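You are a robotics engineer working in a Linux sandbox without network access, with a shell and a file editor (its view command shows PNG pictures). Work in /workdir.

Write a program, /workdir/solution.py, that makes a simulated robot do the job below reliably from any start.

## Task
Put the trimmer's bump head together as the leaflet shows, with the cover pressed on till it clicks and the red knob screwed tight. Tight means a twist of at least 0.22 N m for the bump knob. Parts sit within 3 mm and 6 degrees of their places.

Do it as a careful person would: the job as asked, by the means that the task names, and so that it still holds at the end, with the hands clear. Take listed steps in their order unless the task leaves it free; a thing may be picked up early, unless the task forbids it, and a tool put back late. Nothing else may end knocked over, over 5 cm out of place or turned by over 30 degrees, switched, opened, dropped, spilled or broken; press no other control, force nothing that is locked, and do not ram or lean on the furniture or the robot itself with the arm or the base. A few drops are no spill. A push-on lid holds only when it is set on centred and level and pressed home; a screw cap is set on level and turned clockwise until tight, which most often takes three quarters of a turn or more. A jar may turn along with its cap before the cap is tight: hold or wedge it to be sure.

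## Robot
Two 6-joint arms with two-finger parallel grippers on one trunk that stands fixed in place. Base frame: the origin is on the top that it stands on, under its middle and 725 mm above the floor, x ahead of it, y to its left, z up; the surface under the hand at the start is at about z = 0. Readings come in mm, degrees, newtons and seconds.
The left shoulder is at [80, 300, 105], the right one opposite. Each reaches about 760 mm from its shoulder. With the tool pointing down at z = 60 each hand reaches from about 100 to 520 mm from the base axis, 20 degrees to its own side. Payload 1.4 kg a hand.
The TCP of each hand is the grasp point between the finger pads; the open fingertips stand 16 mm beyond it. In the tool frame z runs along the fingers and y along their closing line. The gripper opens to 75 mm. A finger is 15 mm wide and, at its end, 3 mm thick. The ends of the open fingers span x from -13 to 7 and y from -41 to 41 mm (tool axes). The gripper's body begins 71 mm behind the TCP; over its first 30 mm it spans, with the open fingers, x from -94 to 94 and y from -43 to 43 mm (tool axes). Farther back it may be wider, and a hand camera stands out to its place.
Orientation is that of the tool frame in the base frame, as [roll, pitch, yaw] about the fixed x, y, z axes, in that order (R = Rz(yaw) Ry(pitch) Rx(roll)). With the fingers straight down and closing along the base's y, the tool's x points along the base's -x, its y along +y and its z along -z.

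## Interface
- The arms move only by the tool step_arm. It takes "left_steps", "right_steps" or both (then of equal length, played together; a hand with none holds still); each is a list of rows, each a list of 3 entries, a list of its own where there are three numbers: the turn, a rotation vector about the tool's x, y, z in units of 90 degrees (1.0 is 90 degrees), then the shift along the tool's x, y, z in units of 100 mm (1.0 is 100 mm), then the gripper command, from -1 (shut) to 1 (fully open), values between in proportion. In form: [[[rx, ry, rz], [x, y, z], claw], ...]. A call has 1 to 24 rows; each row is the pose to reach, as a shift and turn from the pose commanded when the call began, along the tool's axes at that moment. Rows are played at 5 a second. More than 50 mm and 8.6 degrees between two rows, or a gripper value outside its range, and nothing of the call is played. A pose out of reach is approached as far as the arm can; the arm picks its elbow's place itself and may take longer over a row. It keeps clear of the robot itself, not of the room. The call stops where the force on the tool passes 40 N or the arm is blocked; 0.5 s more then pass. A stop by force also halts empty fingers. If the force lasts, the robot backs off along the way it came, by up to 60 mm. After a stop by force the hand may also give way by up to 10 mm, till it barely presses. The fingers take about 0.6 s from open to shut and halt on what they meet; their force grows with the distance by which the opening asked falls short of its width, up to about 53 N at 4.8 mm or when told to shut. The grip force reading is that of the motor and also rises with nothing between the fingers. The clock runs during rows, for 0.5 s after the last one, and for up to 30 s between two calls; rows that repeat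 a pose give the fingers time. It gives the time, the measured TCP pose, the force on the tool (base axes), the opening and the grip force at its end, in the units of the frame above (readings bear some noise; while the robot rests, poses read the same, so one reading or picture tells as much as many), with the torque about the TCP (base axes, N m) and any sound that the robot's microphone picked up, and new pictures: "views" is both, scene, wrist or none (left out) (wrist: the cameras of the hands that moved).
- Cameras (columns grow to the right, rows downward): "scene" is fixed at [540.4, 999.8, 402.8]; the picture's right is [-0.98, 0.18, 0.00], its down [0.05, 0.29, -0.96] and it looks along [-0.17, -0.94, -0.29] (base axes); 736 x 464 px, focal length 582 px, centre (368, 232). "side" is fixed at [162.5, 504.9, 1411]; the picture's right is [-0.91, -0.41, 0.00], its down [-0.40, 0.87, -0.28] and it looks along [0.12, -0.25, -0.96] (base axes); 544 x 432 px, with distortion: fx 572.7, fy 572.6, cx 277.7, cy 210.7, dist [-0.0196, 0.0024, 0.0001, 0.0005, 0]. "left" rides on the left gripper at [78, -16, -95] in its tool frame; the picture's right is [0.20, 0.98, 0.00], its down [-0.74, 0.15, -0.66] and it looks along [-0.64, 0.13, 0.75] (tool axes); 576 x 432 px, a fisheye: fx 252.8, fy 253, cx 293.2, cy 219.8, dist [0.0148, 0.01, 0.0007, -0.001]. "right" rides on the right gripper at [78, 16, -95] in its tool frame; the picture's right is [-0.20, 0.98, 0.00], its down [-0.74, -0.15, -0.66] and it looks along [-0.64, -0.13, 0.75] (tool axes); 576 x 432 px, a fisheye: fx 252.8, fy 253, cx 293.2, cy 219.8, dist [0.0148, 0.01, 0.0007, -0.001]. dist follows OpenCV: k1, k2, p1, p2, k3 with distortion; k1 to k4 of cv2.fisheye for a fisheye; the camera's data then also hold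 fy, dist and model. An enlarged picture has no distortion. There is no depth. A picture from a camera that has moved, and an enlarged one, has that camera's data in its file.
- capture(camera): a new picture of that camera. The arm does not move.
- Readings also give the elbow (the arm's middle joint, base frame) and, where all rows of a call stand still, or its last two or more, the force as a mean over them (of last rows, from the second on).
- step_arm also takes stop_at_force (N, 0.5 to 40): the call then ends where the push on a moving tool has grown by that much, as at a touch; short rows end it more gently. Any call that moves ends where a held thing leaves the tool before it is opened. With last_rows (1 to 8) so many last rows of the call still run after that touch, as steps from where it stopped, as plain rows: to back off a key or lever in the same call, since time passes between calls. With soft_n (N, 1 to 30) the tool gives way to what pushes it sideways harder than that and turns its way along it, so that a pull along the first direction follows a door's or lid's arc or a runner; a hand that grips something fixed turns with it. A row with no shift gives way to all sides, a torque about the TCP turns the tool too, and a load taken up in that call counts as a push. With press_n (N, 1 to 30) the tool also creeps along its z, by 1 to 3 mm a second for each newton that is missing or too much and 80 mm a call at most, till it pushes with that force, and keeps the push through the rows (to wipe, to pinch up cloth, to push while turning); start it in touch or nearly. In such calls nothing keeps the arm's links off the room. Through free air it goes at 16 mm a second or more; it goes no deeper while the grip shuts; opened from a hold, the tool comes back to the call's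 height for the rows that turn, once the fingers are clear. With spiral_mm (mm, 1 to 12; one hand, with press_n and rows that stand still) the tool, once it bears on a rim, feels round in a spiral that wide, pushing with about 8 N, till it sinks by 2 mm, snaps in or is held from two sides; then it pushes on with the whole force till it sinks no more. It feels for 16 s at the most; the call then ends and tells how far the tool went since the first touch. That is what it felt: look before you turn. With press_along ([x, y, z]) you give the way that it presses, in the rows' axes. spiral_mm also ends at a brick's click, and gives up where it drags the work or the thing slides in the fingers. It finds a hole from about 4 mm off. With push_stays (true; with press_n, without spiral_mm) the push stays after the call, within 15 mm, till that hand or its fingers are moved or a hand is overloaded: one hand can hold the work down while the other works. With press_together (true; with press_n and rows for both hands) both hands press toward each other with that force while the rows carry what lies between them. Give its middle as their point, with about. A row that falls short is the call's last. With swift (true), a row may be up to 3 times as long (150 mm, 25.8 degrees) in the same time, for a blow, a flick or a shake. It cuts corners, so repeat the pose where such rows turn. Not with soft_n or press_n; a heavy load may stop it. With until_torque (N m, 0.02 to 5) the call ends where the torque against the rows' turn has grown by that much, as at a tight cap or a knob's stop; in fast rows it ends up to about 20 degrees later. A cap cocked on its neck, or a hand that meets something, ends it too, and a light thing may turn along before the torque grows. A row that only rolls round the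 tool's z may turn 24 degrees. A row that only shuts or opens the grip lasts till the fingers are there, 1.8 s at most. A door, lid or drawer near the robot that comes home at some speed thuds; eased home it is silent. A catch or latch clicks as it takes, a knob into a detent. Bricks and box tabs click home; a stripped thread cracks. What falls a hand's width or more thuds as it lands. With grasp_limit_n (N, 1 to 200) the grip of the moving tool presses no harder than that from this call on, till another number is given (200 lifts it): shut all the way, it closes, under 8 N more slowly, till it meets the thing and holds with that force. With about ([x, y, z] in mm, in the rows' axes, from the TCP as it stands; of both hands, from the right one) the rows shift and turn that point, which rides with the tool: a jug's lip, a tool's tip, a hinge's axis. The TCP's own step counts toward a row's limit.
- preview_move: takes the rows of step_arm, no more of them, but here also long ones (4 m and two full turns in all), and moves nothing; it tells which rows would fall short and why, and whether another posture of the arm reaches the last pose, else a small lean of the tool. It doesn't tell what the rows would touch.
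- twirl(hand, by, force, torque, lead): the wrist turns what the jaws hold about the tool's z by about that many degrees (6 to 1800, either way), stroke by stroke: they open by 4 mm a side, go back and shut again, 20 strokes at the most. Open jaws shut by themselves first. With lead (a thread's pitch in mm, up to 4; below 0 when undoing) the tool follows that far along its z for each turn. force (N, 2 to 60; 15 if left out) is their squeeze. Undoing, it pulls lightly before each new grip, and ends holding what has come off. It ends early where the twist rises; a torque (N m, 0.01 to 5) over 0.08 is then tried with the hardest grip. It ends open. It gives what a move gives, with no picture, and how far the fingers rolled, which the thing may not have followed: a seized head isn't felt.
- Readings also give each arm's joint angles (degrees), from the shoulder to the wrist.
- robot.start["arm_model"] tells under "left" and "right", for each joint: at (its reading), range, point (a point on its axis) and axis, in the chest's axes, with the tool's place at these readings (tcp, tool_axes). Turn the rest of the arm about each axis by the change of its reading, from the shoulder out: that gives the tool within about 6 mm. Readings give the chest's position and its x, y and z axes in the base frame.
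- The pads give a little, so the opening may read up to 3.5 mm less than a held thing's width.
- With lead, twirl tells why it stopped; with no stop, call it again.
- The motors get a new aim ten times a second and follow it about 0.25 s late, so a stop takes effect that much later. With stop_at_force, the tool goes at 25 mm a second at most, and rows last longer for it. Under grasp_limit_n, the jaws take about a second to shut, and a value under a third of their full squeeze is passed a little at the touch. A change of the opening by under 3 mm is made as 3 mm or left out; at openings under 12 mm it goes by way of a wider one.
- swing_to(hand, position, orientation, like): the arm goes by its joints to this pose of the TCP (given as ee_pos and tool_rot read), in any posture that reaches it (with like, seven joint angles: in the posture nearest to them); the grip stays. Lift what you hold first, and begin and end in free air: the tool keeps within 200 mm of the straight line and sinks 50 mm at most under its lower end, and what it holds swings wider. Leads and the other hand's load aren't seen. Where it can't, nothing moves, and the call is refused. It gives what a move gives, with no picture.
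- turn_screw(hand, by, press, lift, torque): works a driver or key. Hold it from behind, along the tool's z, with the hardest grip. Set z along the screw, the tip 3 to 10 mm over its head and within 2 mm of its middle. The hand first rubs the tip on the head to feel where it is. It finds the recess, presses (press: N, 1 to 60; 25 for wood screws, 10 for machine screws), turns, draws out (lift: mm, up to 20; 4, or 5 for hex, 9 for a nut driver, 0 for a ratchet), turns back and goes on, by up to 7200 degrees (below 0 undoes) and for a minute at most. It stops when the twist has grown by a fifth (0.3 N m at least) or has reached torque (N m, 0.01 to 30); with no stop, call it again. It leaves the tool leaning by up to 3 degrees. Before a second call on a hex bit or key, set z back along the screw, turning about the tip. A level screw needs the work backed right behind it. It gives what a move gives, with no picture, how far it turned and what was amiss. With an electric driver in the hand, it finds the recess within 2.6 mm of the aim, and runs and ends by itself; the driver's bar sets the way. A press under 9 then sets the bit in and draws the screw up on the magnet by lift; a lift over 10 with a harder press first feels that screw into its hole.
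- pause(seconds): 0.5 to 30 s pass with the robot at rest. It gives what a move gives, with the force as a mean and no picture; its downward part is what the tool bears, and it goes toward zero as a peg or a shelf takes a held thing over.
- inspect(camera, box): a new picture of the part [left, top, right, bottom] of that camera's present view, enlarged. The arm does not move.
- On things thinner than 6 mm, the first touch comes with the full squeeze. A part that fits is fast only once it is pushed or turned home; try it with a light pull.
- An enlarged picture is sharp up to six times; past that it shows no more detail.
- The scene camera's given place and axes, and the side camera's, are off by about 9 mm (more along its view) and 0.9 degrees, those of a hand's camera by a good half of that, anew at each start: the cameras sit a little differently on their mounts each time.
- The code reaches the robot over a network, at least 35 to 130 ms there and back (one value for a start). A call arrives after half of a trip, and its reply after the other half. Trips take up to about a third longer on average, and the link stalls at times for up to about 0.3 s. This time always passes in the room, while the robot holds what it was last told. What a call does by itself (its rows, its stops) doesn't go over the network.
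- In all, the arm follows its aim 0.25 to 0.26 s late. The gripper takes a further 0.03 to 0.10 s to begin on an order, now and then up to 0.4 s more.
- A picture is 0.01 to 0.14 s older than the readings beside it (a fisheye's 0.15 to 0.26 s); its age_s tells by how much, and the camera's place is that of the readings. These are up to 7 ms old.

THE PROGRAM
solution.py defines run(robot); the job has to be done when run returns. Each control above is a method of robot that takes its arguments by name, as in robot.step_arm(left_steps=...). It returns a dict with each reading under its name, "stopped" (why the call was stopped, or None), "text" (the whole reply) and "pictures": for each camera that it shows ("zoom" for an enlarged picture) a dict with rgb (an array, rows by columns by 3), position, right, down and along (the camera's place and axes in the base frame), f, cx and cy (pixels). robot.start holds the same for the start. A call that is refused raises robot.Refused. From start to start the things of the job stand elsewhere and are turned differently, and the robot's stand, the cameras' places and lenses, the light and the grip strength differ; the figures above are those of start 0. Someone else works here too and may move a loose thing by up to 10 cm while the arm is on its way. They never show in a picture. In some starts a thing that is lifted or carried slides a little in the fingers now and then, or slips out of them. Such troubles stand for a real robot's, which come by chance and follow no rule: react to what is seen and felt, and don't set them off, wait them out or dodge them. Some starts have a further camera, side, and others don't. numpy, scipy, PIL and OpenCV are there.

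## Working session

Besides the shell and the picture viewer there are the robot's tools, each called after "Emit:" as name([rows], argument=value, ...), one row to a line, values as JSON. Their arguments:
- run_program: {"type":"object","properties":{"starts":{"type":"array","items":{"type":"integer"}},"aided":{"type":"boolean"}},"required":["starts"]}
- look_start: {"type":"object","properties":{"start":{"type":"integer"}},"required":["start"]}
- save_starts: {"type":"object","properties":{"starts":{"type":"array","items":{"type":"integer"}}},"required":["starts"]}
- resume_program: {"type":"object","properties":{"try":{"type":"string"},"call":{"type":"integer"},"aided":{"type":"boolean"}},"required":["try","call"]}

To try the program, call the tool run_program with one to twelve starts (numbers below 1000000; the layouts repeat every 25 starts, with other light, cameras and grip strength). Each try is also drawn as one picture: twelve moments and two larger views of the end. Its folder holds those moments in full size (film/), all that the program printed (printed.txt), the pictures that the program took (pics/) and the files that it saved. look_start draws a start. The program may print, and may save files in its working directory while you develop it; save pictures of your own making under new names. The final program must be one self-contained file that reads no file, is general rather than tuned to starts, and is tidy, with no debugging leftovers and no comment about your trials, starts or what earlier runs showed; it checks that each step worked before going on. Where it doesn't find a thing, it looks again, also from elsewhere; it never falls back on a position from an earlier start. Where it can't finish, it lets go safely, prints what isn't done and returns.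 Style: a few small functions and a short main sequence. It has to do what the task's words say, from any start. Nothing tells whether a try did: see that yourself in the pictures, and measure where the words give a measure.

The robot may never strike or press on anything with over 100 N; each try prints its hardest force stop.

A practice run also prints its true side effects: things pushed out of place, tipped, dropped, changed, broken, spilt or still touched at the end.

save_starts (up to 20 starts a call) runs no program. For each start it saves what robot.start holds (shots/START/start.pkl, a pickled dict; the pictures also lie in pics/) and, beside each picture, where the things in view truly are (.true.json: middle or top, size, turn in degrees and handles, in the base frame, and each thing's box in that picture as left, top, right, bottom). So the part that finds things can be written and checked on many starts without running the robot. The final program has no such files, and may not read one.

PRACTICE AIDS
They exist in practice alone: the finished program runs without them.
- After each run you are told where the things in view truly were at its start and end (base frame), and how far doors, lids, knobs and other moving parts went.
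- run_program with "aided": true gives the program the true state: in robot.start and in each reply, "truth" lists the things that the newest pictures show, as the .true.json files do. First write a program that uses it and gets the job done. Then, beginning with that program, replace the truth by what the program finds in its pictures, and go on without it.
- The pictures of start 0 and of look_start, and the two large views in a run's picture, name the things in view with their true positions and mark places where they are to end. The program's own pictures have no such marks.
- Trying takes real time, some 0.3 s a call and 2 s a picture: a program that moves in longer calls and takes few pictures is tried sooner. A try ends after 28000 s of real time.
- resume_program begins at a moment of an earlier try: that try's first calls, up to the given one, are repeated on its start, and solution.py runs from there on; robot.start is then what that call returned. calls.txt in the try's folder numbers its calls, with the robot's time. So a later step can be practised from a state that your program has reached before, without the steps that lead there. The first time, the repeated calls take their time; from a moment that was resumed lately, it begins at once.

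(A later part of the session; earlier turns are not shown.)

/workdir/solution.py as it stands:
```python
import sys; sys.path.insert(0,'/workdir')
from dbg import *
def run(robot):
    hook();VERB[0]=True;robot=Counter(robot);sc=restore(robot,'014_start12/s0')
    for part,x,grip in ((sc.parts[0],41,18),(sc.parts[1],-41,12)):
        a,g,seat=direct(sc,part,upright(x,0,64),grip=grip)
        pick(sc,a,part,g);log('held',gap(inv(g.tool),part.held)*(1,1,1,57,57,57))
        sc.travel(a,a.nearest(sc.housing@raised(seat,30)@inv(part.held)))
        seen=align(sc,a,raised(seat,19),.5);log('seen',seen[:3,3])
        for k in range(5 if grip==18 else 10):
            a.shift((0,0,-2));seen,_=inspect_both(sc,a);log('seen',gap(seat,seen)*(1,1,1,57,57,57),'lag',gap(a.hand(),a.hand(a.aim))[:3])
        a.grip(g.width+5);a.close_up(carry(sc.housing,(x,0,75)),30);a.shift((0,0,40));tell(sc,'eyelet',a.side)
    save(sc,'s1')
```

```bash
cd /workdir && d=$(ls -d runs/*/ | tail -1) && cut -c1-170 $d/dbg.txt | grep -v "play left {} None" | head -90
```

```text
[0] plan left 18 6.000000000000026
[1] fit eyelet 0.42 [467.9 384.3  -4.4] moved [-5.1  8.3 -4.4] [-0.  -0.1  0.1]
[2] fit eyelet 0.52 [465.1 384.5  -2. ] moved [-2.9  0.2  2.4] [ 0.1 -0.   0.2]
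[3] fit eyelet 0.48 [467.  384.1  -2.4] moved [ 1.9 -0.3 -0.5] [ 0.1 -0.1 -0.3]
[4] fit eyelet 0.45 [467.4 384.2  17.7] moved [ 0.7 -0.7 -0.5] [ 0.5  0.4 -0. ]
[4] held [-0.9 -0.1  0.6 -0.1  0.6  0. ]
[5] fit eyelet 0.49 [297.9 162.6  94.8] moved [ 0.3  0.4 -0.8] [ 0.3 -0.4 -0. ]
[5] fit housing 0.54 [267.2 131.6  -1.2] moved [-1.1 -1.  -1.2] [ 0.3 -0.3 -0.2]
[6] fit eyelet 0.46 [295.8 160.3  81.6] moved [-0.   0.2 -0.2] [0.1 0.1 0.2]
[6] fit housing 0.56 [266.5 131.1  -1.2] moved [-1.7 -1.6 -1.2] [ 0.3 -0.3 -0.2]
[7] fit eyelet 0.49 [295.  160.6  80.8] moved [ 0.   0.2 -0.1] [0.4 0.2 0.2]
[7] fit housing 0.54 [266.4 130.9  -1. ] moved [-1.9 -1.8 -1. ] [ 0.4 -0.3 -0.2]
[8] fit eyelet 0.47 [294.2 159.4  81.8] moved [ 0.1  0.2 -0.2] [ 0.2 -0.   0.4]
[8] fit housing 0.54 [266.5 131.1  -0.6] moved [-1.7 -1.6 -0.6] [ 0.3 -0.4 -0.1]
[9] fit eyelet 0.45 [295.  158.8  83.4] moved [-0.1 -0.2  0.2] [-0.   0.   0.3]
[9] fit housing 0.55 [267.1 131.9  -0.7] moved [-1.1 -0.8 -0.7] [ 0.3 -0.3  0. ]
[10] fit eyelet 0.48 [294.3 160.9  82. ] moved [-0.1 -0.   0.1] [-0.   0.2  0.2]
[10] fit housing 0.56 [267.2 132.1  -0.9] moved [-1.  -0.6 -0.9] [ 0.3 -0.3 -0. ]
[10] seen [40.1  0.9 82.6]
[11] fit eyelet 0.47 [296.4 161.2  82.4] moved [ 0.1  0.1 -0.1] [0.  0.  0.2]
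[11] fit housing 0.57 [267.3 132.1  -0.8] moved [-1.  -0.6 -0.8] [ 0.3 -0.2 -0.1]
[11] seen [ 0.8 -0.2 19.  -0.2 -0.2  0.2] lag [-0.2 -0.1 -1.9]
[12] fit eyelet 0.47 [295.6 161.3  80. ] moved [-0.1  0.1 -0. ] [0.3 0.2 0.1]
[12] fit housing 0.55 [267.  131.9  -1. ] moved [-1.2 -0.8 -1. ] [ 0.3 -0.3 -0.1]
[12] seen [ 0.6  0.4 16.7  0.2 -0.2  0.2] lag [ 0.6 -0.1 -1.5]
[13] fit eyelet 0.45 [296.1 161.1  78.3] moved [ 0.  -0.1  0.1] [-0.1 -0.1 -0. ]
[13] fit housing 0.57 [267.1 132.   -1.1] moved [-1.1 -0.7 -1.1] [ 0.3 -0.3 -0. ]
[13] seen [ 0.8 -0.2 15.1 -0.  -0.3  0.3] lag [ 0.1  0.1 -1.7]
[14] fit eyelet 0.45 [296.5 161.2  77.5] moved [ 0.1  0.2 -0.3] [-0.   0.1 -0.1]
[14] fit housing 0.56 [267.2 131.9  -1.1] moved [-1.1 -0.8 -1.1] [ 0.4 -0.3 -0. ]
[14] seen [ 1.1 -0.3 14.3 -0.  -0.2  0.1] lag [-0.1  0.2 -3.2]
[15] fit eyelet 0.45 [296.5 160.9  77.6] moved [-0.1 -0.2  0.3] [-0.  -0.1 -0. ]
[15] fit housing 0.57 [267.3 131.9  -1.3] moved [-0.9 -0.8 -1.3] [ 0.3 -0.4 -0. ]
[15] seen [ 0.8 -0.4 14.6 -0.1 -0.3  0. ] lag [-0.2  0.2 -5. ]
[15] plan left 12 6.000000000000026
[16] fit eyelet 0.42 [373.5 109.6  -3.4] moved [-1.5  5.6 -3.4] [-0.1 -0.   0.4]
[17] fit eyelet 0.43 [372.8 109.4  -3.2] moved [-0.7 -0.2  0.3] [ 0.1 -0.1 -0. ]
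[18] fit eyelet 0.43 [372.1 109.   -2.6] moved [-0.7 -0.5  0.5] [ 0.1  0.  -2.5]
[19] fit eyelet 0.37 [370.3 106.2  15.5] moved [-1.  -4.7 -0.5] [ 0.3 -0.2 -0.8]
[19] held [-4.7  0.6  1.  -0.   0.3  0.8]
[20] fit eyelet 0.34 [238.2 103.5  96. ] moved [-1.6  0.4  1.1] [ 0.4  0.4 -0.8]
[20] fit housing 0.49 [266.5 131.4   0.7] moved [-1.7 -1.2  0.7] [-0.3 -0.1 -0. ]
[21] fit eyelet 0.40 [237.6 103.8  82.7] moved [-0.2  0.1  0.2] [ 0.2  0.4 -0.2]
[21] fit housing 0.51 [267.1 131.7   0.3] moved [-1.2 -0.9  0.3] [-0.4 -0.2  0. ]
[22] fit eyelet 0.39 [237.6 102.4  83.2] moved [ 0.1 -0.1 -0.2] [ 0.   0.4 -0. ]
[22] fit housing 0.50 [266.5 130.9   0.7] moved [-1.8 -1.8  0.7] [-0.3 -0.2 -0.2]
[22] seen [-40.7  -0.1  82.4]
[23] fit eyelet 0.39 [237.2 102.5  81.2] moved [ 0.3 -0.  -0.2] [-0.1  0.5  0.6]
[23] fit housing 0.51 [265.8 131.2   0.5] moved [-2.5 -1.5  0.5] [-0.3 -0.1 -0.2]
[23] seen [ 0.4 -0.3 16.6  0.4  0.7  0.9] lag [ 0.5 -0.1  0.1]
[24] fit eyelet 0.37 [237.7 102.2  78. ] moved [ 0.3 -0.3 -0.4] [ 0.1  0.2 -0.2]
[24] fit housing 0.49 [266.1 130.9   0.7] moved [-2.1 -1.8  0.7] [-0.3 -0.2 -0.2]
[24] seen [ 0.5 -0.4 13.2  0.6  0.8  0.7] lag [ 0.4 -0.1  0.9]
[25] fit eyelet 0.38 [237.8 102.   77.7] moved [ 0.2 -0.2 -0.3] [ 0.1  0.2 -0.4]
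[25] fit housing 0.50 [266.1 130.9   0.7] moved [-2.1 -1.8  0.7] [-0.3 -0.2 -0.2]
[25] seen [ 0.5 -0.7 12.9  0.9  0.9  0.3] lag [ 0.4 -0.1 -1.1]
[26] fit eyelet 0.42 [237.9 101.9  77.3] moved [ 0.2 -0.1 -0.3] [ 0.2  0.1 -0.3]
[26] fit housing 0.50 [266.1 130.9   0.5] moved [-2.2 -1.8  0.5] [-0.3 -0.2 -0.2]
[26] seen [ 0.5 -0.8 12.7  1.1  0.7  0. ] lag [ 0.5 -0.1 -3. ]
[27] fit eyelet 0.43 [238.1 101.8  77. ] moved [ 0.1 -0.1 -0.2] [ 0.1  0.  -0.1]
[27] fit housing 0.49 [266.1 130.9   0.4] moved [-2.1 -1.8  0.4] [-0.3 -0.2 -0.2]
[27] seen [ 0.5 -1.  12.5  1.1  0.7 -0.1] lag [ 0.5 -0.1 -4.9]
[28] fit eyelet 0.44 [238.  101.8  77.1] moved [-0.1  0.   0. ] [-0.  0. -0.]
[28] fit housing 0.49 [266.1 130.9   0.4] moved [-2.2 -1.8  0.4] [-0.3 -0.2 -0.2]
[28] seen [ 0.5 -0.9 12.6  0.9  0.7 -0.1] lag [ 0.6 -0.1 -6.9]
[29] fit eyelet 0.43 [238.1 101.7  76.9] moved [ 0.1 -0.  -0.1] [0. 0. 0.]
[29] fit housing 0.49 [266.  130.8   0.2] moved [-2.2 -1.9  0.2] [-0.3 -0.1 -0.2]
[29] seen [ 0.5 -1.  12.6  0.7  0.7 -0.1] lag [ 0.6 -0.1 -8.7]
[30] fit eyelet 0.45 [238.  101.7  76.9] moved [0. 0. 0.] [ 0. -0.  0.]
[30] fit housing 0.49 [266.  130.7   0.1] moved [-2.3 -1.9  0.1] [-0.3 -0.1 -0.2]
[30] seen [ 0.5 -1.  12.7  0.5  0.7 -0.1] lag [  0.7  -0.1 -10.6]
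[31] fit eyelet 0.44 [238.  101.6  76.8] moved [ 0. -0.  0.] [ 0. -0.  0.]
[31] fit housing 0.49 [265.9 130.7  -0.1] moved [-2.3 -1.9 -0.1] [-0.3 -0.1 -0.2]
[31] seen [ 0.5 -1.  12.7  0.3  0.6 -0.1] lag [  0.8  -0.1 -12.5]
[32] fit eyelet 0.43 [238.2 101.5  76.7] moved [ 0.1 -0.  -0.1] [ 0.1 -0.   0.1]
[32] fit housing 0.49 [266.  130.8  -0.1] moved [-2.3 -1.9 -0.1] [-0.3 -0.1 -0.2]
[32] seen [ 0.6 -1.2 12.7  0.1  0.6 -0. ] lag [  0.8  -0.1 -14.5]
[32] saved s1 119
```

```bash
cd /workdir && wc -l src/*.py dbg.py solution.py && cat src/a_geo.py src/b_shapes.py
```

```text
   68 src/a_geo.py
  169 src/b_shapes.py
  196 src/c_vision.py
  162 src/d_arm.py
  158 src/e_scene.py
   50 src/f_plan.py
   62 src/g_hand.py
   79 dbg.py
   13 solution.py
  957 total
"""Assembles the trimmer's bump head: eyelets, spring, spool, cover and knob. Lengths in mm, angles in radians."""
from dataclasses import dataclass

import cv2
import numpy as np
from scipy.optimize import least_squares
from scipy.spatial.transform import Rotation


class Failed(Exception):
    """A step did not work out."""


# ------------------------------------------------------------------ poses

def turn(vector):
    return cv2.Rodrigues(np.array(vector, float))[0]


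def rotvec(matrix):
    return Rotation.from_matrix(matrix[:3, :3]).as_rotvec()


def frame(place=(0, 0, 0), axes=np.eye(3)):
    pose = np.eye(4)
    pose[:3, :3], pose[:3, 3] = axes, place
    return pose


def upright(x, y, z, yaw=0.0):
    return frame((x, y, z), turn((0, 0, yaw)))


def pointing(place, heading, tilt=0.0, roll=0.0):
    """A tool pose: fingers down, leaning by tilt toward heading, then rolled about the fingers."""
    return frame(place, turn((0, 0, heading)) @ turn((0, -tilt, 0)) @ turn((0, 0, roll)) @ np.diag([-1, 1, -1]))


def inv(pose):
    return frame(-pose[:3, :3].T @ pose[:3, 3], pose[:3, :3].T)


def carry(pose, points):
    return np.asarray(points, float) @ pose[:3, :3].T + pose[:3, 3]


def raised(pose, height):
    return frame((0, 0, height)) @ pose


def nudged(pose, delta):
    """The pose shifted and turned about its own origin, along the base axes."""
    return frame(pose[:3, 3] + delta[:3], turn(delta[3:]) @ pose[:3, :3])


def gap(start, goal):
    """The nudge that takes start to goal."""
    return np.r_[goal[:3, 3] - start[:3, 3], rotvec(goal[:3, :3] @ start[:3, :3].T)]


def yaw_of(pose):
    return np.arctan2(-pose[0, 1], pose[1, 1])


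def wrap(angle, period=2 * np.pi):
    return (angle + period / 2) % period - period / 2


# ------------------------------------------------------------------ shapes

def line(a, b, n):
    """Samples of a straight edge: rows of point and direction."""
    a, b = np.array(a, float), np.array(b, float)
    points = a + np.outer((np.arange(n) + 1) / (n + 1), b - a)
    return np.c_[points, np.tile((b - a) / np.linalg.norm(b - a), (n, 1))]


def ring(radius, z, n, x=0.0, y=0.0):
    angle = (np.arange(n) + 0.5) * 2 * np.pi / n
    c, s = np.cos(angle), np.sin(angle)
    return np.c_[x + radius * c, y + radius * s, np.full(n, z), -s, c, np.zeros(n)]


def quartered(*edges):
    """The edges and their mirror images in x and in y."""
    return np.vstack([np.vstack(edges) * (sx, sy, 1, sx, sy, 1) for sx in (1, -1) for sy in (1, -1)])


def oblong(half_x, half_y, z, n):
    return quartered(line((half_x, 0, z), (half_x, half_y, z), n), line((0, half_y, z), (half_x, half_y, z), n))


def tube(p, radius, low, high, bore=-np.inf):
    """How far the points are from an upright cylinder or tube; below 0 inside."""
    r, z = np.hypot(p[..., 0], p[..., 1]), p[..., 2]
    return np.maximum(np.maximum(bore - r, r - radius), np.maximum(low - z, z - high))


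def block(p, half_x, half_y, low, high):
    sideways = np.maximum(abs(p[..., 0]) - half_x, abs(p[..., 1]) - half_y)
    return np.maximum(sideways, np.maximum(low - p[..., 2], p[..., 2] - high))


def union(*distances):
    return np.minimum.reduce(distances)


class Shape:
    """Edge samples, round flanks (radius, low, high, samples) and a distance function, in a thing's own frame."""

    def __init__(self, edges, flanks, distance):
        self.edges, self.flanks, self.distance = np.vstack(edges), flanks, distance
        self.middle = self.edges[:, :3].mean(axis=0)

    def outline(self, eye):
        parts = [self.edges]
        bearing, reach = np.arctan2(eye[1], eye[0]), np.hypot(eye[0], eye[1])
        for radius, low, high, n in self.flanks:
            for angle in bearing + np.arccos(min(1, radius / reach)) * np.array([1, -1]):
                x, y = radius * np.cos(angle), radius * np.sin(angle)
                parts.append(line((x, y, low), (x, y, high), n))
        return np.vstack(parts)


def housing_shape():
    rim = np.vstack([ring(42.9, 80, 96), ring(38.95, 80, 96)])
    slot = [line((x, 5.77, 64), (x, 5.77, 80), 6) for x in (38.52, 42.51)]
    slot += [line((x, 5.77, 64), (x + 0.4, 0, 64), 2) for x in (38.52, 42.51)] + [line((38.52, 5.77, 80), (42.51, 5.77, 80), 3)]
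    edges = [rim[abs(rim[:, 1]) > 7.5], ring(42.9, 44.2, 48), ring(2.85, 116.3, 12), oblong(5.1, 5.1, 93, 2),
             oblong(75, 65, 12.6, 8), oblong(75, 65, 0, 4),
             quartered(*slot, ring(4, 14.6, 8, 63, 53), line((5.1, 5.1, 69), (5.1, 5.1, 93), 8))]

    def distance(p):
        wall = np.maximum(tube(p, 42.8, 44.2, 80, 39.05), -block(p, 99, 5.9, 64, 999))
        return union(wall, tube(p, 42.8, 44.2, 48), block(p, 75, 65, 0, 12.6), tube(p, 25, 0, 44), tube(p, 7.5, 0, 69),
                     block(p, 5.1, 5.1, 0, 93), tube(p, 4, 0, 115.8))
    return Shape(edges, [(42.9, 44.2, 80, 8), (4.14, 96, 115, 6)], distance)


def leaflet_shape():
    edges = [line((u, 0, 0), (u, 320, 0), 14) for u in (-210, 210)]
    edges += [line((-210, v, 0), (210, v, 0), 20) for v in (0, 147, 285, 320)]
    edges += [line((u, 7, 0), (u, 285, 0), 12) for u in (-101, 0, 101)]
    edges = np.vstack([*edges, oblong(46.5, 41, 0, 3) + (152.5, 66, 0, 0, 0, 0), ring(30, 0, 12, 152.5, 66)])
    slope = turn((np.radians(55), 0, 0))
    edges = np.c_[edges[:, :3] @ slope.T + (0, -96, 2), edges[:, 3:] @ slope.T]
    return Shape([edges], [], lambda p: np.maximum(block(p, 210, 97, 0, 265), (p - (0, -96, 2)) @ slope[:, 2] + 1))


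def eyelet_shape():
    hole = ring(2.7, 0, 12)[:, [2, 0, 1, 5, 3, 4]] + (6, 0, 8, 0, 0, 0)
    flange = [line((x, 0, 15.65), (x, 8.85, 15.65), 5) for x in (3.45, 5.5)] + [line((5.5, 0, 0.1), (5.5, 8.85, 0.1), 5)]
    flange += [line((x, 8.8, 0), (x, 8.8, 16), 8) for x in (3.45, 5.5)] + [line((3.45, 8.8, z), (5.5, 8.8, z), 2) for z in (0.1, 15.65)]
    core = [line((0, 4.93, z), (3.4, 4.93, z), 3) for z in (0, 15.85)]
    return Shape([quartered(*flange, *core), hole, hole * (-1, 1, 1, -1, 1, 1)], [],
                 lambda p: union(np.maximum(block(p, 5.4, 8.7, 0.1, 15.55), 3.55 - abs(p[..., 0])), block(p, 4, 4.8, 0.1, 15.55)))


def spring_shape():
    return Shape([ring(10.9, 23.4, 40), ring(9.35, 23.4, 32), ring(11.3, 0.6, 40)], [(11, 1, 23, 10)],
                 lambda p: tube(p, 10.6, 0, 23.2, 9.5))


def spool_shape():
    edges = [ring(31, 4, 48), ring(31, 23.4, 48), ring(14.5, 23.6, 16), ring(14.5, 47, 32), oblong(5.2, 5.2, 47, 3)]
    return Shape(edges, [(31, 4, 23.4, 3), (14.5, 23.4, 47, 6)], lambda p: union(tube(p, 30.6, 4, 23.1), tube(p, 14.3, 0, 46.7)))


def cover_shape():
    edges = [ring(49, 3, 64), ring(49, 9, 64), ring(25, 9, 20), ring(25, 22.5, 40), ring(16, 22.5, 32)]
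    return Shape(edges, [(25, 9, 22.5, 3)], lambda p: union(tube(p, 48.7, 3, 8.7, 16.2), tube(p, 24.7, 0, 22.2, 16.2)))


def knob_shape():
    return Shape([ring(20.5, 3, 48), ring(20.55, 19.8, 48)], [(20.5, 3, 19.8, 8)],
                 lambda p: np.maximum(tube(p, 20.2, 0, 26), np.linalg.norm(p + (0, 0, 11), axis=-1) - 36.7))


def finger_shape(opening):
    """The edges of the fingers that their camera sees, and the hand as a solid."""
    edges = np.vstack([line((6.8, 3.12, 15.4), (7.0, 7.82, -11.6), 14), line((7.0, 7.82, -11.6), (7.15, 15.67, -30.6), 12),
                       line((2.5, 0, 15), (-4.65, 0, 15), 8), line((-4.65, 0, 15), (-37.3, 0.86, -22.6), 16),
                       line((6.8, 0.3, 16.2), (6.8, 2.8, 16.2), 3)]) + (0, opening / 2, 0, 0, 0, 0)

    def distance(p):
        x, y, up = p[..., 0], abs(p[..., 1]) - opening / 2, 16 - p[..., 2]
        finger = np.maximum.reduce([-y, y - 3 - np.maximum(0.175 * up, 0.415 * up - 6.6), x - 7, -4.5 - 0.87 * up - x, -up, up - 72])
        return union(finger - 0.7, block(p + (41, 0, 0), 54, opening / 2 + 32, -89, -52))
    return Shape([edges, edges * (1, -1, 1, 1, -1, 1)], [], distance)


def hand_balls(opening):
    """Balls (x, y, z, radius) that fill the fingers and, with room to spare, the gripper and its camera."""
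    balls = [(x, opening / 2 + r, 16 - up, r)
             for up, r in ((1.6, 1.6), (7, 2.2), (14, 2.8), (22, 3.5), (32, 5), (44, 8), (58, 12), (70, 17))
             for x in np.linspace(7 - r, r - 4.7 - 0.87 * up, 4)]
    balls += [(x, y, -87, 23) for x in (-78, -50, -22, 4) for y in (9, 27)]
    balls += [(-44, 0, -120, 42), (-44, 0, -160, 42), (45, 8, -115, 20), (83, 16, -104, 26)]
    return np.vstack([balls, np.array(balls) * (1, -1, 1, 1)])


HOUSING, LEAFLET = housing_shape(), leaflet_shape()
MAST = Shape([ring(50, 0, 8)], [], lambda p: union(tube(p, 52, 0, 115), tube(p, 30, 0, 999)))


@dataclass(eq=False)
class Kind:
    name: str
    shape: Shape
    radius: float
    height: float
    symmetry: int  # how often it looks the same in a full turn
    grips: list  # of (the hand's heading on it, its width there, the fingertips' height, how far short of home they stop)
    entry: float  # the height of its foot where it begins to meet the assembly
    seat: float  # the height of its foot when it is home


ROUND = 24
EYELET = Kind("eyelet", eyelet_shape(), 10, 16, 2, [(0, 18, 9, 9), (np.pi / 2, 12, 5, 0)], 80, 64)
SPRING = Kind("spring", spring_shape(), 11, 24, ROUND, [(0, 22, 10, 0)], 116.5, 48)
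SPOOL = Kind("spool", spool_shape(), 31, 47, 4, [(k * np.pi / 12, 29, 31, 0) for k in range(6)], 116.5, 68)
COVER = Kind("cover", cover_shape(), 49, 22.5, ROUND, [(0, 50, 12, 0)], 116.5, 77)
KNOB = Kind("knob", knob_shape(), 21, 26, ROUND, [(0, 41, 7, 0)], 116.5, 100)


@dataclass(eq=False)
class Part:
    kind: Kind
    pose: np.ndarray = None  # in the base frame, while it lies somewhere known
    held: np.ndarray = None  # in the tool's frame, while it is in a hand
    home: bool = False

    def balls(self):
        """Balls round the held part, in the tool's frame."""
        size = min(self.kind.radius, self.kind.height / 2)
        centres = ring(self.kind.radius - size, size, 8)[:, :3]
        return np.c_[carry(self.held, centres), np.full(8, size)]
```

```bash
cd /workdir && cat src/c_vision.py
```

```text
# ------------------------------------------------------------------ fitting shapes to pictures

RAY_STEPS = np.r_[np.arange(0.6, 12, 0.8), np.arange(12, 130, 2.0)]
DIRECTIONS = np.float32([(np.cos(angle), np.sin(angle)) for angle in np.arange(12) * np.pi / 12])


class Picture:
    def __init__(self, data, pose=None):
        self.rgb, self.size = data["rgb"], np.array(data["rgb"].shape[1::-1])
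        self.focal = np.array([data["f"], data.get("fy", data["f"])])
        self.centre = np.array([data["cx"], data["cy"]]) - 0.5
        self.bend = [*data["dist"][::-1], 1] if data.get("model") == "fisheye" else None
        axes = Rotation.from_matrix(np.array([data["right"], data["down"], data["along"]]).T).as_matrix()
        self.pose = frame(data["position"], axes) if pose is None else pose
        self.cache = {}

    def project(self, points):
        c = (np.asarray(points, float) - self.pose[:3, 3]) @ self.pose[:3, :3]
        r = np.hypot(c[..., 0], c[..., 1]) + 1e-9
        if self.bend:
            angle = np.arctan2(r, c[..., 2])
            bent = angle * np.polyval(self.bend, np.minimum(angle, 1.5) ** 2)
        else:
            bent = r / np.maximum(c[..., 2], 1e-3)
        return c[..., :2] * (bent / r)[..., None] * self.focal + self.centre

    def covers(self, pixels, margin=3):
        inside = np.all((pixels >= margin) & (pixels < self.size - 1 - margin), axis=-1)
        return inside & (np.linalg.norm(pixels - self.centre, axis=-1) < 1.1 * self.focal[0] - margin)

    def scale(self, point):
        """Pixels per mm at this point."""
        pixels = self.project(point + np.vstack([np.zeros(3), self.pose[:3, :2].T]))
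        return np.sqrt(np.prod(np.linalg.norm(pixels[1:] - pixels[0], axis=1)))

    def slopes(self, blur):
        """The colour gradient, relative to the brightness nearby."""
        blur = round(max(blur, 0.7) * 4) / 4
        if blur not in self.cache:
            smooth = cv2.GaussianBlur(np.log(self.rgb.astype(np.float32) + 25), (0, 0), blur)
            self.cache[blur] = [cv2.Sobel(smooth, cv2.CV_32F, *d, scale=blur / 8) for d in ((1, 0), (0, 1))]
        return self.cache[blur]


def sample(image, pixels):
    pixels = np.asarray(pixels, np.float32)
    return cv2.remap(image, pixels[..., 0], pixels[..., 1], cv2.INTER_LINEAR, borderMode=cv2.BORDER_REPLICATE)


def hidden(points, eye, solids, steps=RAY_STEPS):
    """Which points lie behind one of the solids, each a (shape, pose)."""
    towards = eye - points
    rays = points[:, None] + steps[:, None] * (towards / np.linalg.norm(towards, axis=1)[:, None])[:, None]
    result = np.zeros(len(points), bool)
    for shape, pose in solids:
        result |= (shape.distance(carry(inv(pose), rays)) < 0).any(axis=1)
    return result


def visible_edges(picture, shape, pose, others):
    eye = picture.pose[:3, 3]
    edges = shape.outline(carry(inv(pose), eye))
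    edges = edges[picture.covers(picture.project(carry(pose, edges[:, :3])))]
    return edges[~hidden(carry(pose, edges[:, :3]), eye, others)]


def drawn(picture, edges, pose):
    """Pixels and unit normals of edge samples."""
    pixels = picture.project(carry(pose, edges[:, :3]))
    along = picture.project(carry(pose, edges[:, :3] + 0.1 * edges[:, 3:])) - pixels
    along /= np.linalg.norm(along, axis=1)[:, None] + 1e-9
    return pixels, along[:, ::-1] * (1, -1)


def direction_index(normals):
    return np.round(np.arctan2(normals[..., 1], normals[..., 0]) * 12 / np.pi).astype(int) % 12


def edge_strength(gx, gy, normals):
    """0 to 1: how clearly an edge with this normal runs through a place."""
    across = np.linalg.norm(gx * normals[..., :1] + gy * normals[..., 1:], axis=-1)
    along = np.linalg.norm(gy * normals[..., :1] - gx * normals[..., 1:], axis=-1)
    net = np.maximum(across - 1.5 * along, 0)
    return net / (net + 0.05)


def nearest_edges(picture, pixels, normals, reach):
    """For each sample the offset along its normal to the likeliest edge, and that edge's strength."""
    steps = np.linspace(-2 * reach, 2 * reach, 2 * int(min(4 * reach, 20)) + 1)
    path = pixels[:, None] + steps[:, None] * normals[:, None]
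    tangent = normals[:, None, ::-1] * (1, -1)
    gx, gy = (sum(sample(g, path + k * tangent) for k in (-1.5, 0, 1.5)) / 3 for g in picture.slopes(min(reach / 3, 2.5)))
    strength = edge_strength(gx, gy, normals[:, None])
    left, mid, right = strength[:, :-2], strength[:, 1:-1], strength[:, 2:]
    merit = mid * ((mid >= left) & (mid > right)) * np.exp(-0.5 * (steps[1:-1] / reach) ** 2)
    pick = np.arange(len(pixels)), merit.argmax(axis=1)
    fraction = 0.5 * (right - left)[pick] / np.maximum((2 * mid - left - right)[pick], 1e-9)
    offsets = steps[1:-1][pick[1]] + np.clip(fraction, -0.5, 0.5) * (steps[1] - steps[0])
    return offsets, mid[pick] * (merit[pick] > 0)


@dataclass
class Fit:
    score: float
    pose: np.ndarray
    information: np.ndarray


def refine(picture, shape, pose, spread, others, reach=2.0, prior=None):
    """Pulls the shape's edges onto the picture's from up to reach mm. spread: how far the prior pose is trusted."""
    prior = pose if prior is None else prior
    stiffness = np.diag(1 / np.square(spread))
    scale = picture.scale(carry(pose, shape.middle))
    for pixel_reach in np.geomspace(max(reach * scale, 1), max(0.25 * scale, 1), 5):
        edges = visible_edges(picture, shape, pose, [(shape, pose), *others] if others is not None else [])
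        if len(edges) < 15:
            return Fit(0.0, pose, np.zeros((6, 6)))
        for _ in range(3):
            pixels, normals = drawn(picture, edges, pose)
            offsets, strength = nearest_edges(picture, pixels, normals, pixel_reach)
            rates = np.array([((picture.project(carry(nudged(pose, d), edges[:, :3])) - pixels) * normals).sum(1) * 1e3
                              for d in np.eye(6) * 1e-3]).T
            step, noise = np.zeros(6), max(pixel_reach, 0.3 * scale)
            for _ in range(4):
                agreement = strength / (1 + ((offsets - rates @ step) / (0.7 * pixel_reach)) ** 2) ** 2
                information = rates.T @ (rates * agreement[:, None]) / noise ** 2
                pull = rates.T @ (agreement * offsets) / noise ** 2 + stiffness @ gap(pose, prior)
                step = np.linalg.solve(information + stiffness, pull)
            pose = nudged(pose, step)
    return Fit(agreement.mean(), pose, information)


def slid(picture, shape, pose, shift):
    """The pose moved in its level so that its image moves by shift."""
    point = carry(pose, shape.middle)
    goal, move = picture.project(point) + shift, np.zeros(6)
    for _ in range(4):
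        here, *beside = picture.project(point + move[:3] + [(0, 0, 0), (1, 0, 0), (0, 1, 0)])
        move[:2] += np.linalg.lstsq((beside - here).T, goal - here, rcond=None)[0]
    return nudged(pose, move)


def search(picture, shape, poses, span, others, grain):
    """Slides the outline of each pose over the picture by up to span mm; the poses found, best first."""
    scale = picture.scale(carry(poses[0], shape.middle))
    stride = max(1, round(grain * scale))
    gx, gy = (g[::stride, ::stride] for g in picture.slopes(0.6 * stride))
    pad = int(span * scale / stride) + 1
    layers = [np.pad(cv2.GaussianBlur(edge_strength(gx, gy, normal), (0, 0), 0.7), pad) for normal in DIRECTIONS]
    found = []
    for pose in poses:
        edges = visible_edges(picture, shape, pose, [(shape, pose), *others] if others is not None else [])
        pixels, normals = drawn(picture, edges, pose)
        cells = (pixels / stride + 0.5).astype(int).clip(0, np.array(gx.shape[1::-1]) - 1)
        total = np.zeros((2 * pad + 1, 2 * pad + 1), np.float32)
        for (u, v), index in zip(cells, direction_index(normals)):
            total += layers[index][v:v + 2 * pad + 1, u:u + 2 * pad + 1]
        shift = (np.array(np.unravel_index(total.argmax(), total.shape)[::-1]) - pad) * stride
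        found.append((total.max() / max(len(edges), 30), slid(picture, shape, pose, shift)))
    return [pose for _, pose in sorted(found, key=lambda entry: -entry[0])]


def locate(picture, shape, guess, span, spread, others, yaws=(0,), heights=(0,), grain=0.8):
    """The best fit of the shape within span mm of the guess."""
    poses = [nudged(guess, np.array([0, 0, z, 0, 0, yaw])) for z in heights for yaw in yaws]
    fits = [refine(picture, shape, pose, spread, others, 2.5 * grain)
            for pose in search(picture, shape, poses, span, others, grain)[:3]]
    return max(fits, key=lambda fit: fit.score)


def sweep(picture, edges, places, slack=1):
    """How well the edges fit the picture, give or take slack pixels, at each place (x, y, yaw) on the table."""
    gx, gy = picture.slopes(0.7)
    window = np.ones((2 * slack + 1,) * 2)
    layers = np.array([cv2.GaussianBlur(cv2.dilate(edge_strength(gx, gy, normal), window), (0, 0), 0.8) for normal in DIRECTIONS])
    layers -= cv2.GaussianBlur(layers.mean(axis=0), (0, 0), 2 + slack)
    scores = []
    for batch in np.array_split(places, len(places) // 3000 + 1):
        axes = Rotation.from_euler("z", -batch[:, 2:]).as_matrix()
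        points = edges[:, :3] @ axes + (batch * (1, 1, 0))[:, None]
        pixels = picture.project(points)
        along = picture.project(points + edges[:, 3:] @ axes) - pixels
        u, v = (pixels + 0.5).astype(int).clip(0, picture.size - 1).transpose(2, 0, 1)
        scores.append((layers[direction_index(along[..., ::-1] * (1, -1)), v, u] * picture.covers(pixels)).mean(axis=1))
    return np.concatenate(scores)


def peaks(places, scores, apart, count):
    """The indices of the best places that lie this far apart."""
    found, scores = [], scores.copy()
    for _ in range(count):
        found.append(scores.argmax())
        scores[np.linalg.norm(places[:, :2] - places[found[-1], :2], axis=1) < apart] = -np.inf
    return found
```

```bash
cd /workdir && cat src/d_arm.py
```

```text
# ------------------------------------------------------------------ one arm

JOINTS = [0, 1, 3, 4, 5, 6]


class Arm:
    """An arm's kinematics, calibration, moves and camera. Joint angles are as the motors read them."""

    def __init__(self, robot, side):
        self.robot, self.side = robot, side
        self.inward = -1 if side == "left" else 1
        model, chest = robot.start["arm_model"][side], np.array(robot.start["chest position"])
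        self.zero = np.radians(model["at"])[JOINTS]
        self.low, self.high = np.radians(np.array(model["range"])[JOINTS] + (1.5, -1.5)).T
        self.low[2], self.low[4], self.high[4] = np.radians([20, 35, 145])  # elbow bent, wrist untwisted
        self.points = np.array(model["point"])[JOINTS] + chest
        self.axes = np.array(model["axis"])[JOINTS]
        self.axes /= np.linalg.norm(self.axes, axis=1)[:, None]
        self.base = self.points[0] * (1, 1, 0)
        self.tool = frame(model["tcp"] + chest, Rotation.from_matrix(np.array(model["tool_axes"]).T).as_matrix())
        self.error = np.zeros(9)  # six joint offsets and the camera's turn about the TCP
        self.opening = 75.0
        self.load = None  # the part in the fingers
        self.note(robot.start)
        self.aim = self.joints.copy()
        self.lens = robot.start["pictures"][side]
        self.mount = inv(self.hand()) @ Picture(self.lens).pose

    def chain(self, angles):
        """The tool's pose and each joint's place and direction at these true angles."""
        pose, places, axes = np.eye(4), [], []
        for point, axis, angle in zip(self.points, self.axes, angles - self.zero):
            places.append(pose[:3, :3] @ point + pose[:3, 3])
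            axes.append(pose[:3, :3] @ axis)
            swing = turn(axis * angle)
            pose = pose @ frame(point - swing @ point, swing)
        return pose @ self.tool, np.array(places), np.array(axes)

    def hand(self, joints=None):
        return self.chain((self.joints if joints is None else joints) + self.error[:6])[0]

    def camera(self, joints, error):
        return self.chain(joints + error[:6])[0] @ frame(axes=turn(error[6:])) @ self.mount

    def solve(self, goal, angles, low=-np.inf, high=np.inf):
        """The true angles within the limits that come nearest to the goal, its place before its direction."""
        weights = np.array([1, 1, 1, 25, 25, 25])
        for _ in range(25):
            pose, places, axes = self.chain(angles)
            miss = gap(pose, goal) * weights
            rates = np.c_[np.cross(axes, pose[:3, 3] - places), axes].T * weights[:, None]
            step = np.linalg.solve(rates.T @ rates + np.eye(6), rates.T @ miss)
            rates *= ~((angles >= high) & (step > 0) | (angles <= low) & (step < 0))
            step = np.linalg.solve(rates.T @ rates + np.eye(6), rates.T @ miss)
            angles = np.clip(angles + step / max(1, 2.5 * abs(step).max()), low, high)
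            if abs(step).max() < 2e-4:
                break
        return angles

    def nearest(self, goal, seed=None):
        """The joint angles that bring the hand nearest to this pose."""
        if seed is None:
            offset = goal[:3, 3] - self.base
            bearing = np.arctan2(offset[1], offset[0])
            seed = np.clip([-bearing, 0.4, 1.35, 1.1, np.pi / 2, wrap(bearing - yaw_of(goal))], self.low, self.high)
        error = self.error[:6]
        return self.solve(goal, seed + error, self.low + error, self.high + error) - error

    def reach(self, goal, seed=None):
        """The joint angles for this pose, or None where it is out of reach."""
        joints = self.nearest(goal, seed)
        miss = abs(gap(self.hand(joints), goal))
        return joints if miss[:3].max() < 0.5 and miss[3:].max() < 0.004 else None

    def polar(self, bearing, radius, z, tilt, roll=0):
        """Joint angles for a pose given round the arm's base, in degrees toward the other arm."""
        bearing, tilt, roll = np.radians([bearing * self.inward, tilt, roll * self.inward])
        return self.nearest(pointing(self.base + (radius * np.cos(bearing), radius * np.sin(bearing), z), bearing, tilt, roll))

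    def balls(self, joints, opening, load=None):
        """Balls that fill the hand, its load and the forearm, in the base frame."""
        hand, places, _ = self.chain(joints + self.error[:6])
        balls = hand_balls(opening) if load is None else np.vstack([hand_balls(opening), load])
        forearm = np.vstack([np.linspace(places[2], places[3], 6), places[4]])
        return np.vstack([np.c_[carry(hand, balls[:, :3]), balls[:, 3]], np.c_[forearm, np.full(7, 42)]])

    def note(self, reply):
        self.reply, self.width = reply, reply[self.side + "_width"]
        axes = Rotation.from_euler("xyz", reply[self.side + "_tool_rot"], degrees=True).as_matrix()
        self.joints = self.solve(frame(reply[self.side + "_ee_pos"], axes), np.radians(reply[self.side + "_joint angles"])[JOINTS])

    def play(self, path, **options):
        """Commands these joint angles, one to a row; False where the robot stopped short."""
        for first in range(0, len(path), 24):
            back = inv(self.chain(self.aim)[0])
            moves = [back @ self.chain(joints)[0] for joints in path[first:first + 24]]
            rows = [[list(rotvec(move) / (np.pi / 2)), list(move[:3, 3] / 100), self.opening / 37.5 - 1] for move in moves]
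            self.note(self.robot.step_arm(**{self.side + "_steps": rows}, **options))
            self.aim = path[first:first + 24][-1]
            if self.reply["stopped"] or any("out of reach" in key for key in self.reply):
                self.aim = self.joints.copy()
                return False
        return True

    def stages(self, start, goal, pace):
        """Joint angles from start to goal that are at most pace mm apart at the hand."""
        trace = [self.hand(joints) for joints in np.linspace(start, goal, 7)]
        steps = np.array([gap(a, b) for a, b in zip(trace, trace[1:])])
        longest = max(np.linalg.norm(steps[:, :3], axis=1).max() / pace, np.linalg.norm(steps[:, 3:], axis=1).max() / 0.12)
        return list(np.linspace(start, goal, int(6 * longest) + 2)[1:])

    def straight(self, start, delta, pace):
        """Joint angles that nudge the hand from start along a straight line."""
        count = int(max(np.linalg.norm(delta[:3]) / pace, np.linalg.norm(delta[3:]) / 0.1)) + 1
        path, origin = [start], self.hand(start)
        for k in range(count):
            path.append(self.nearest(nudged(origin, delta * (k + 1) / count), path[-1]))
        return path[1:]

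    def shift(self, delta, pace=8.0, **options):
        path = self.straight(self.aim, np.r_[delta, np.zeros(6 - len(delta))], pace)
        return self.play(path + path[-1:], **options)

    def glide(self, goal, pace=8.0, **options):
        """Moves straight from where the hand is read to be, which takes up the joints' lag."""
        return self.shift(gap(self.hand(), goal), pace, **options)

    def grip(self, opening, **options):
        self.opening = float(np.clip(opening, 0, 75))
        self.play([self.aim] * 3, **options)

    def view(self, data=None):
        """The picture as taken from where the camera now is."""
        picture = Picture(data or self.lens, self.camera(self.joints, self.error))
        picture.joints, picture.hand = self.joints.copy(), (finger_shape(self.width), self.hand())
        return picture

    def picture(self):
        return self.view(self.robot.capture(camera=self.side)["pictures"][self.side])

    def sees(self, point, margin=12):
        view = self.view()
        return view.covers(view.project(point), margin)

    def close_up(self, point, radius):
        view = self.view()
        half = min(radius * view.scale(point), 200)
        middle = np.clip(view.project(point), 10, view.size - 10)
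        box = np.r_[np.maximum(middle - half, 0), np.minimum(middle + half, view.size)]
        return self.view(self.robot.inspect(camera=self.side, box=[int(v) for v in box])["pictures"]["zoom"])

    def find_fingers(self):
        """Corrects the camera's place on the hand by where it sees the open fingers; the fit's score."""
        picture = self.close_up(carry(self.hand(), (0, 0, -5)), 60)
        picture.pose = self.mount
        fit = locate(picture, finger_shape(self.width), np.eye(4), 18, [8, 8, 8, 0.004, 0.004, 0.004], None,
                     heights=range(-18, 19, 3))
        if fit.score > 0.3:
            self.mount = inv(fit.pose) @ self.mount
        return fit.score
```

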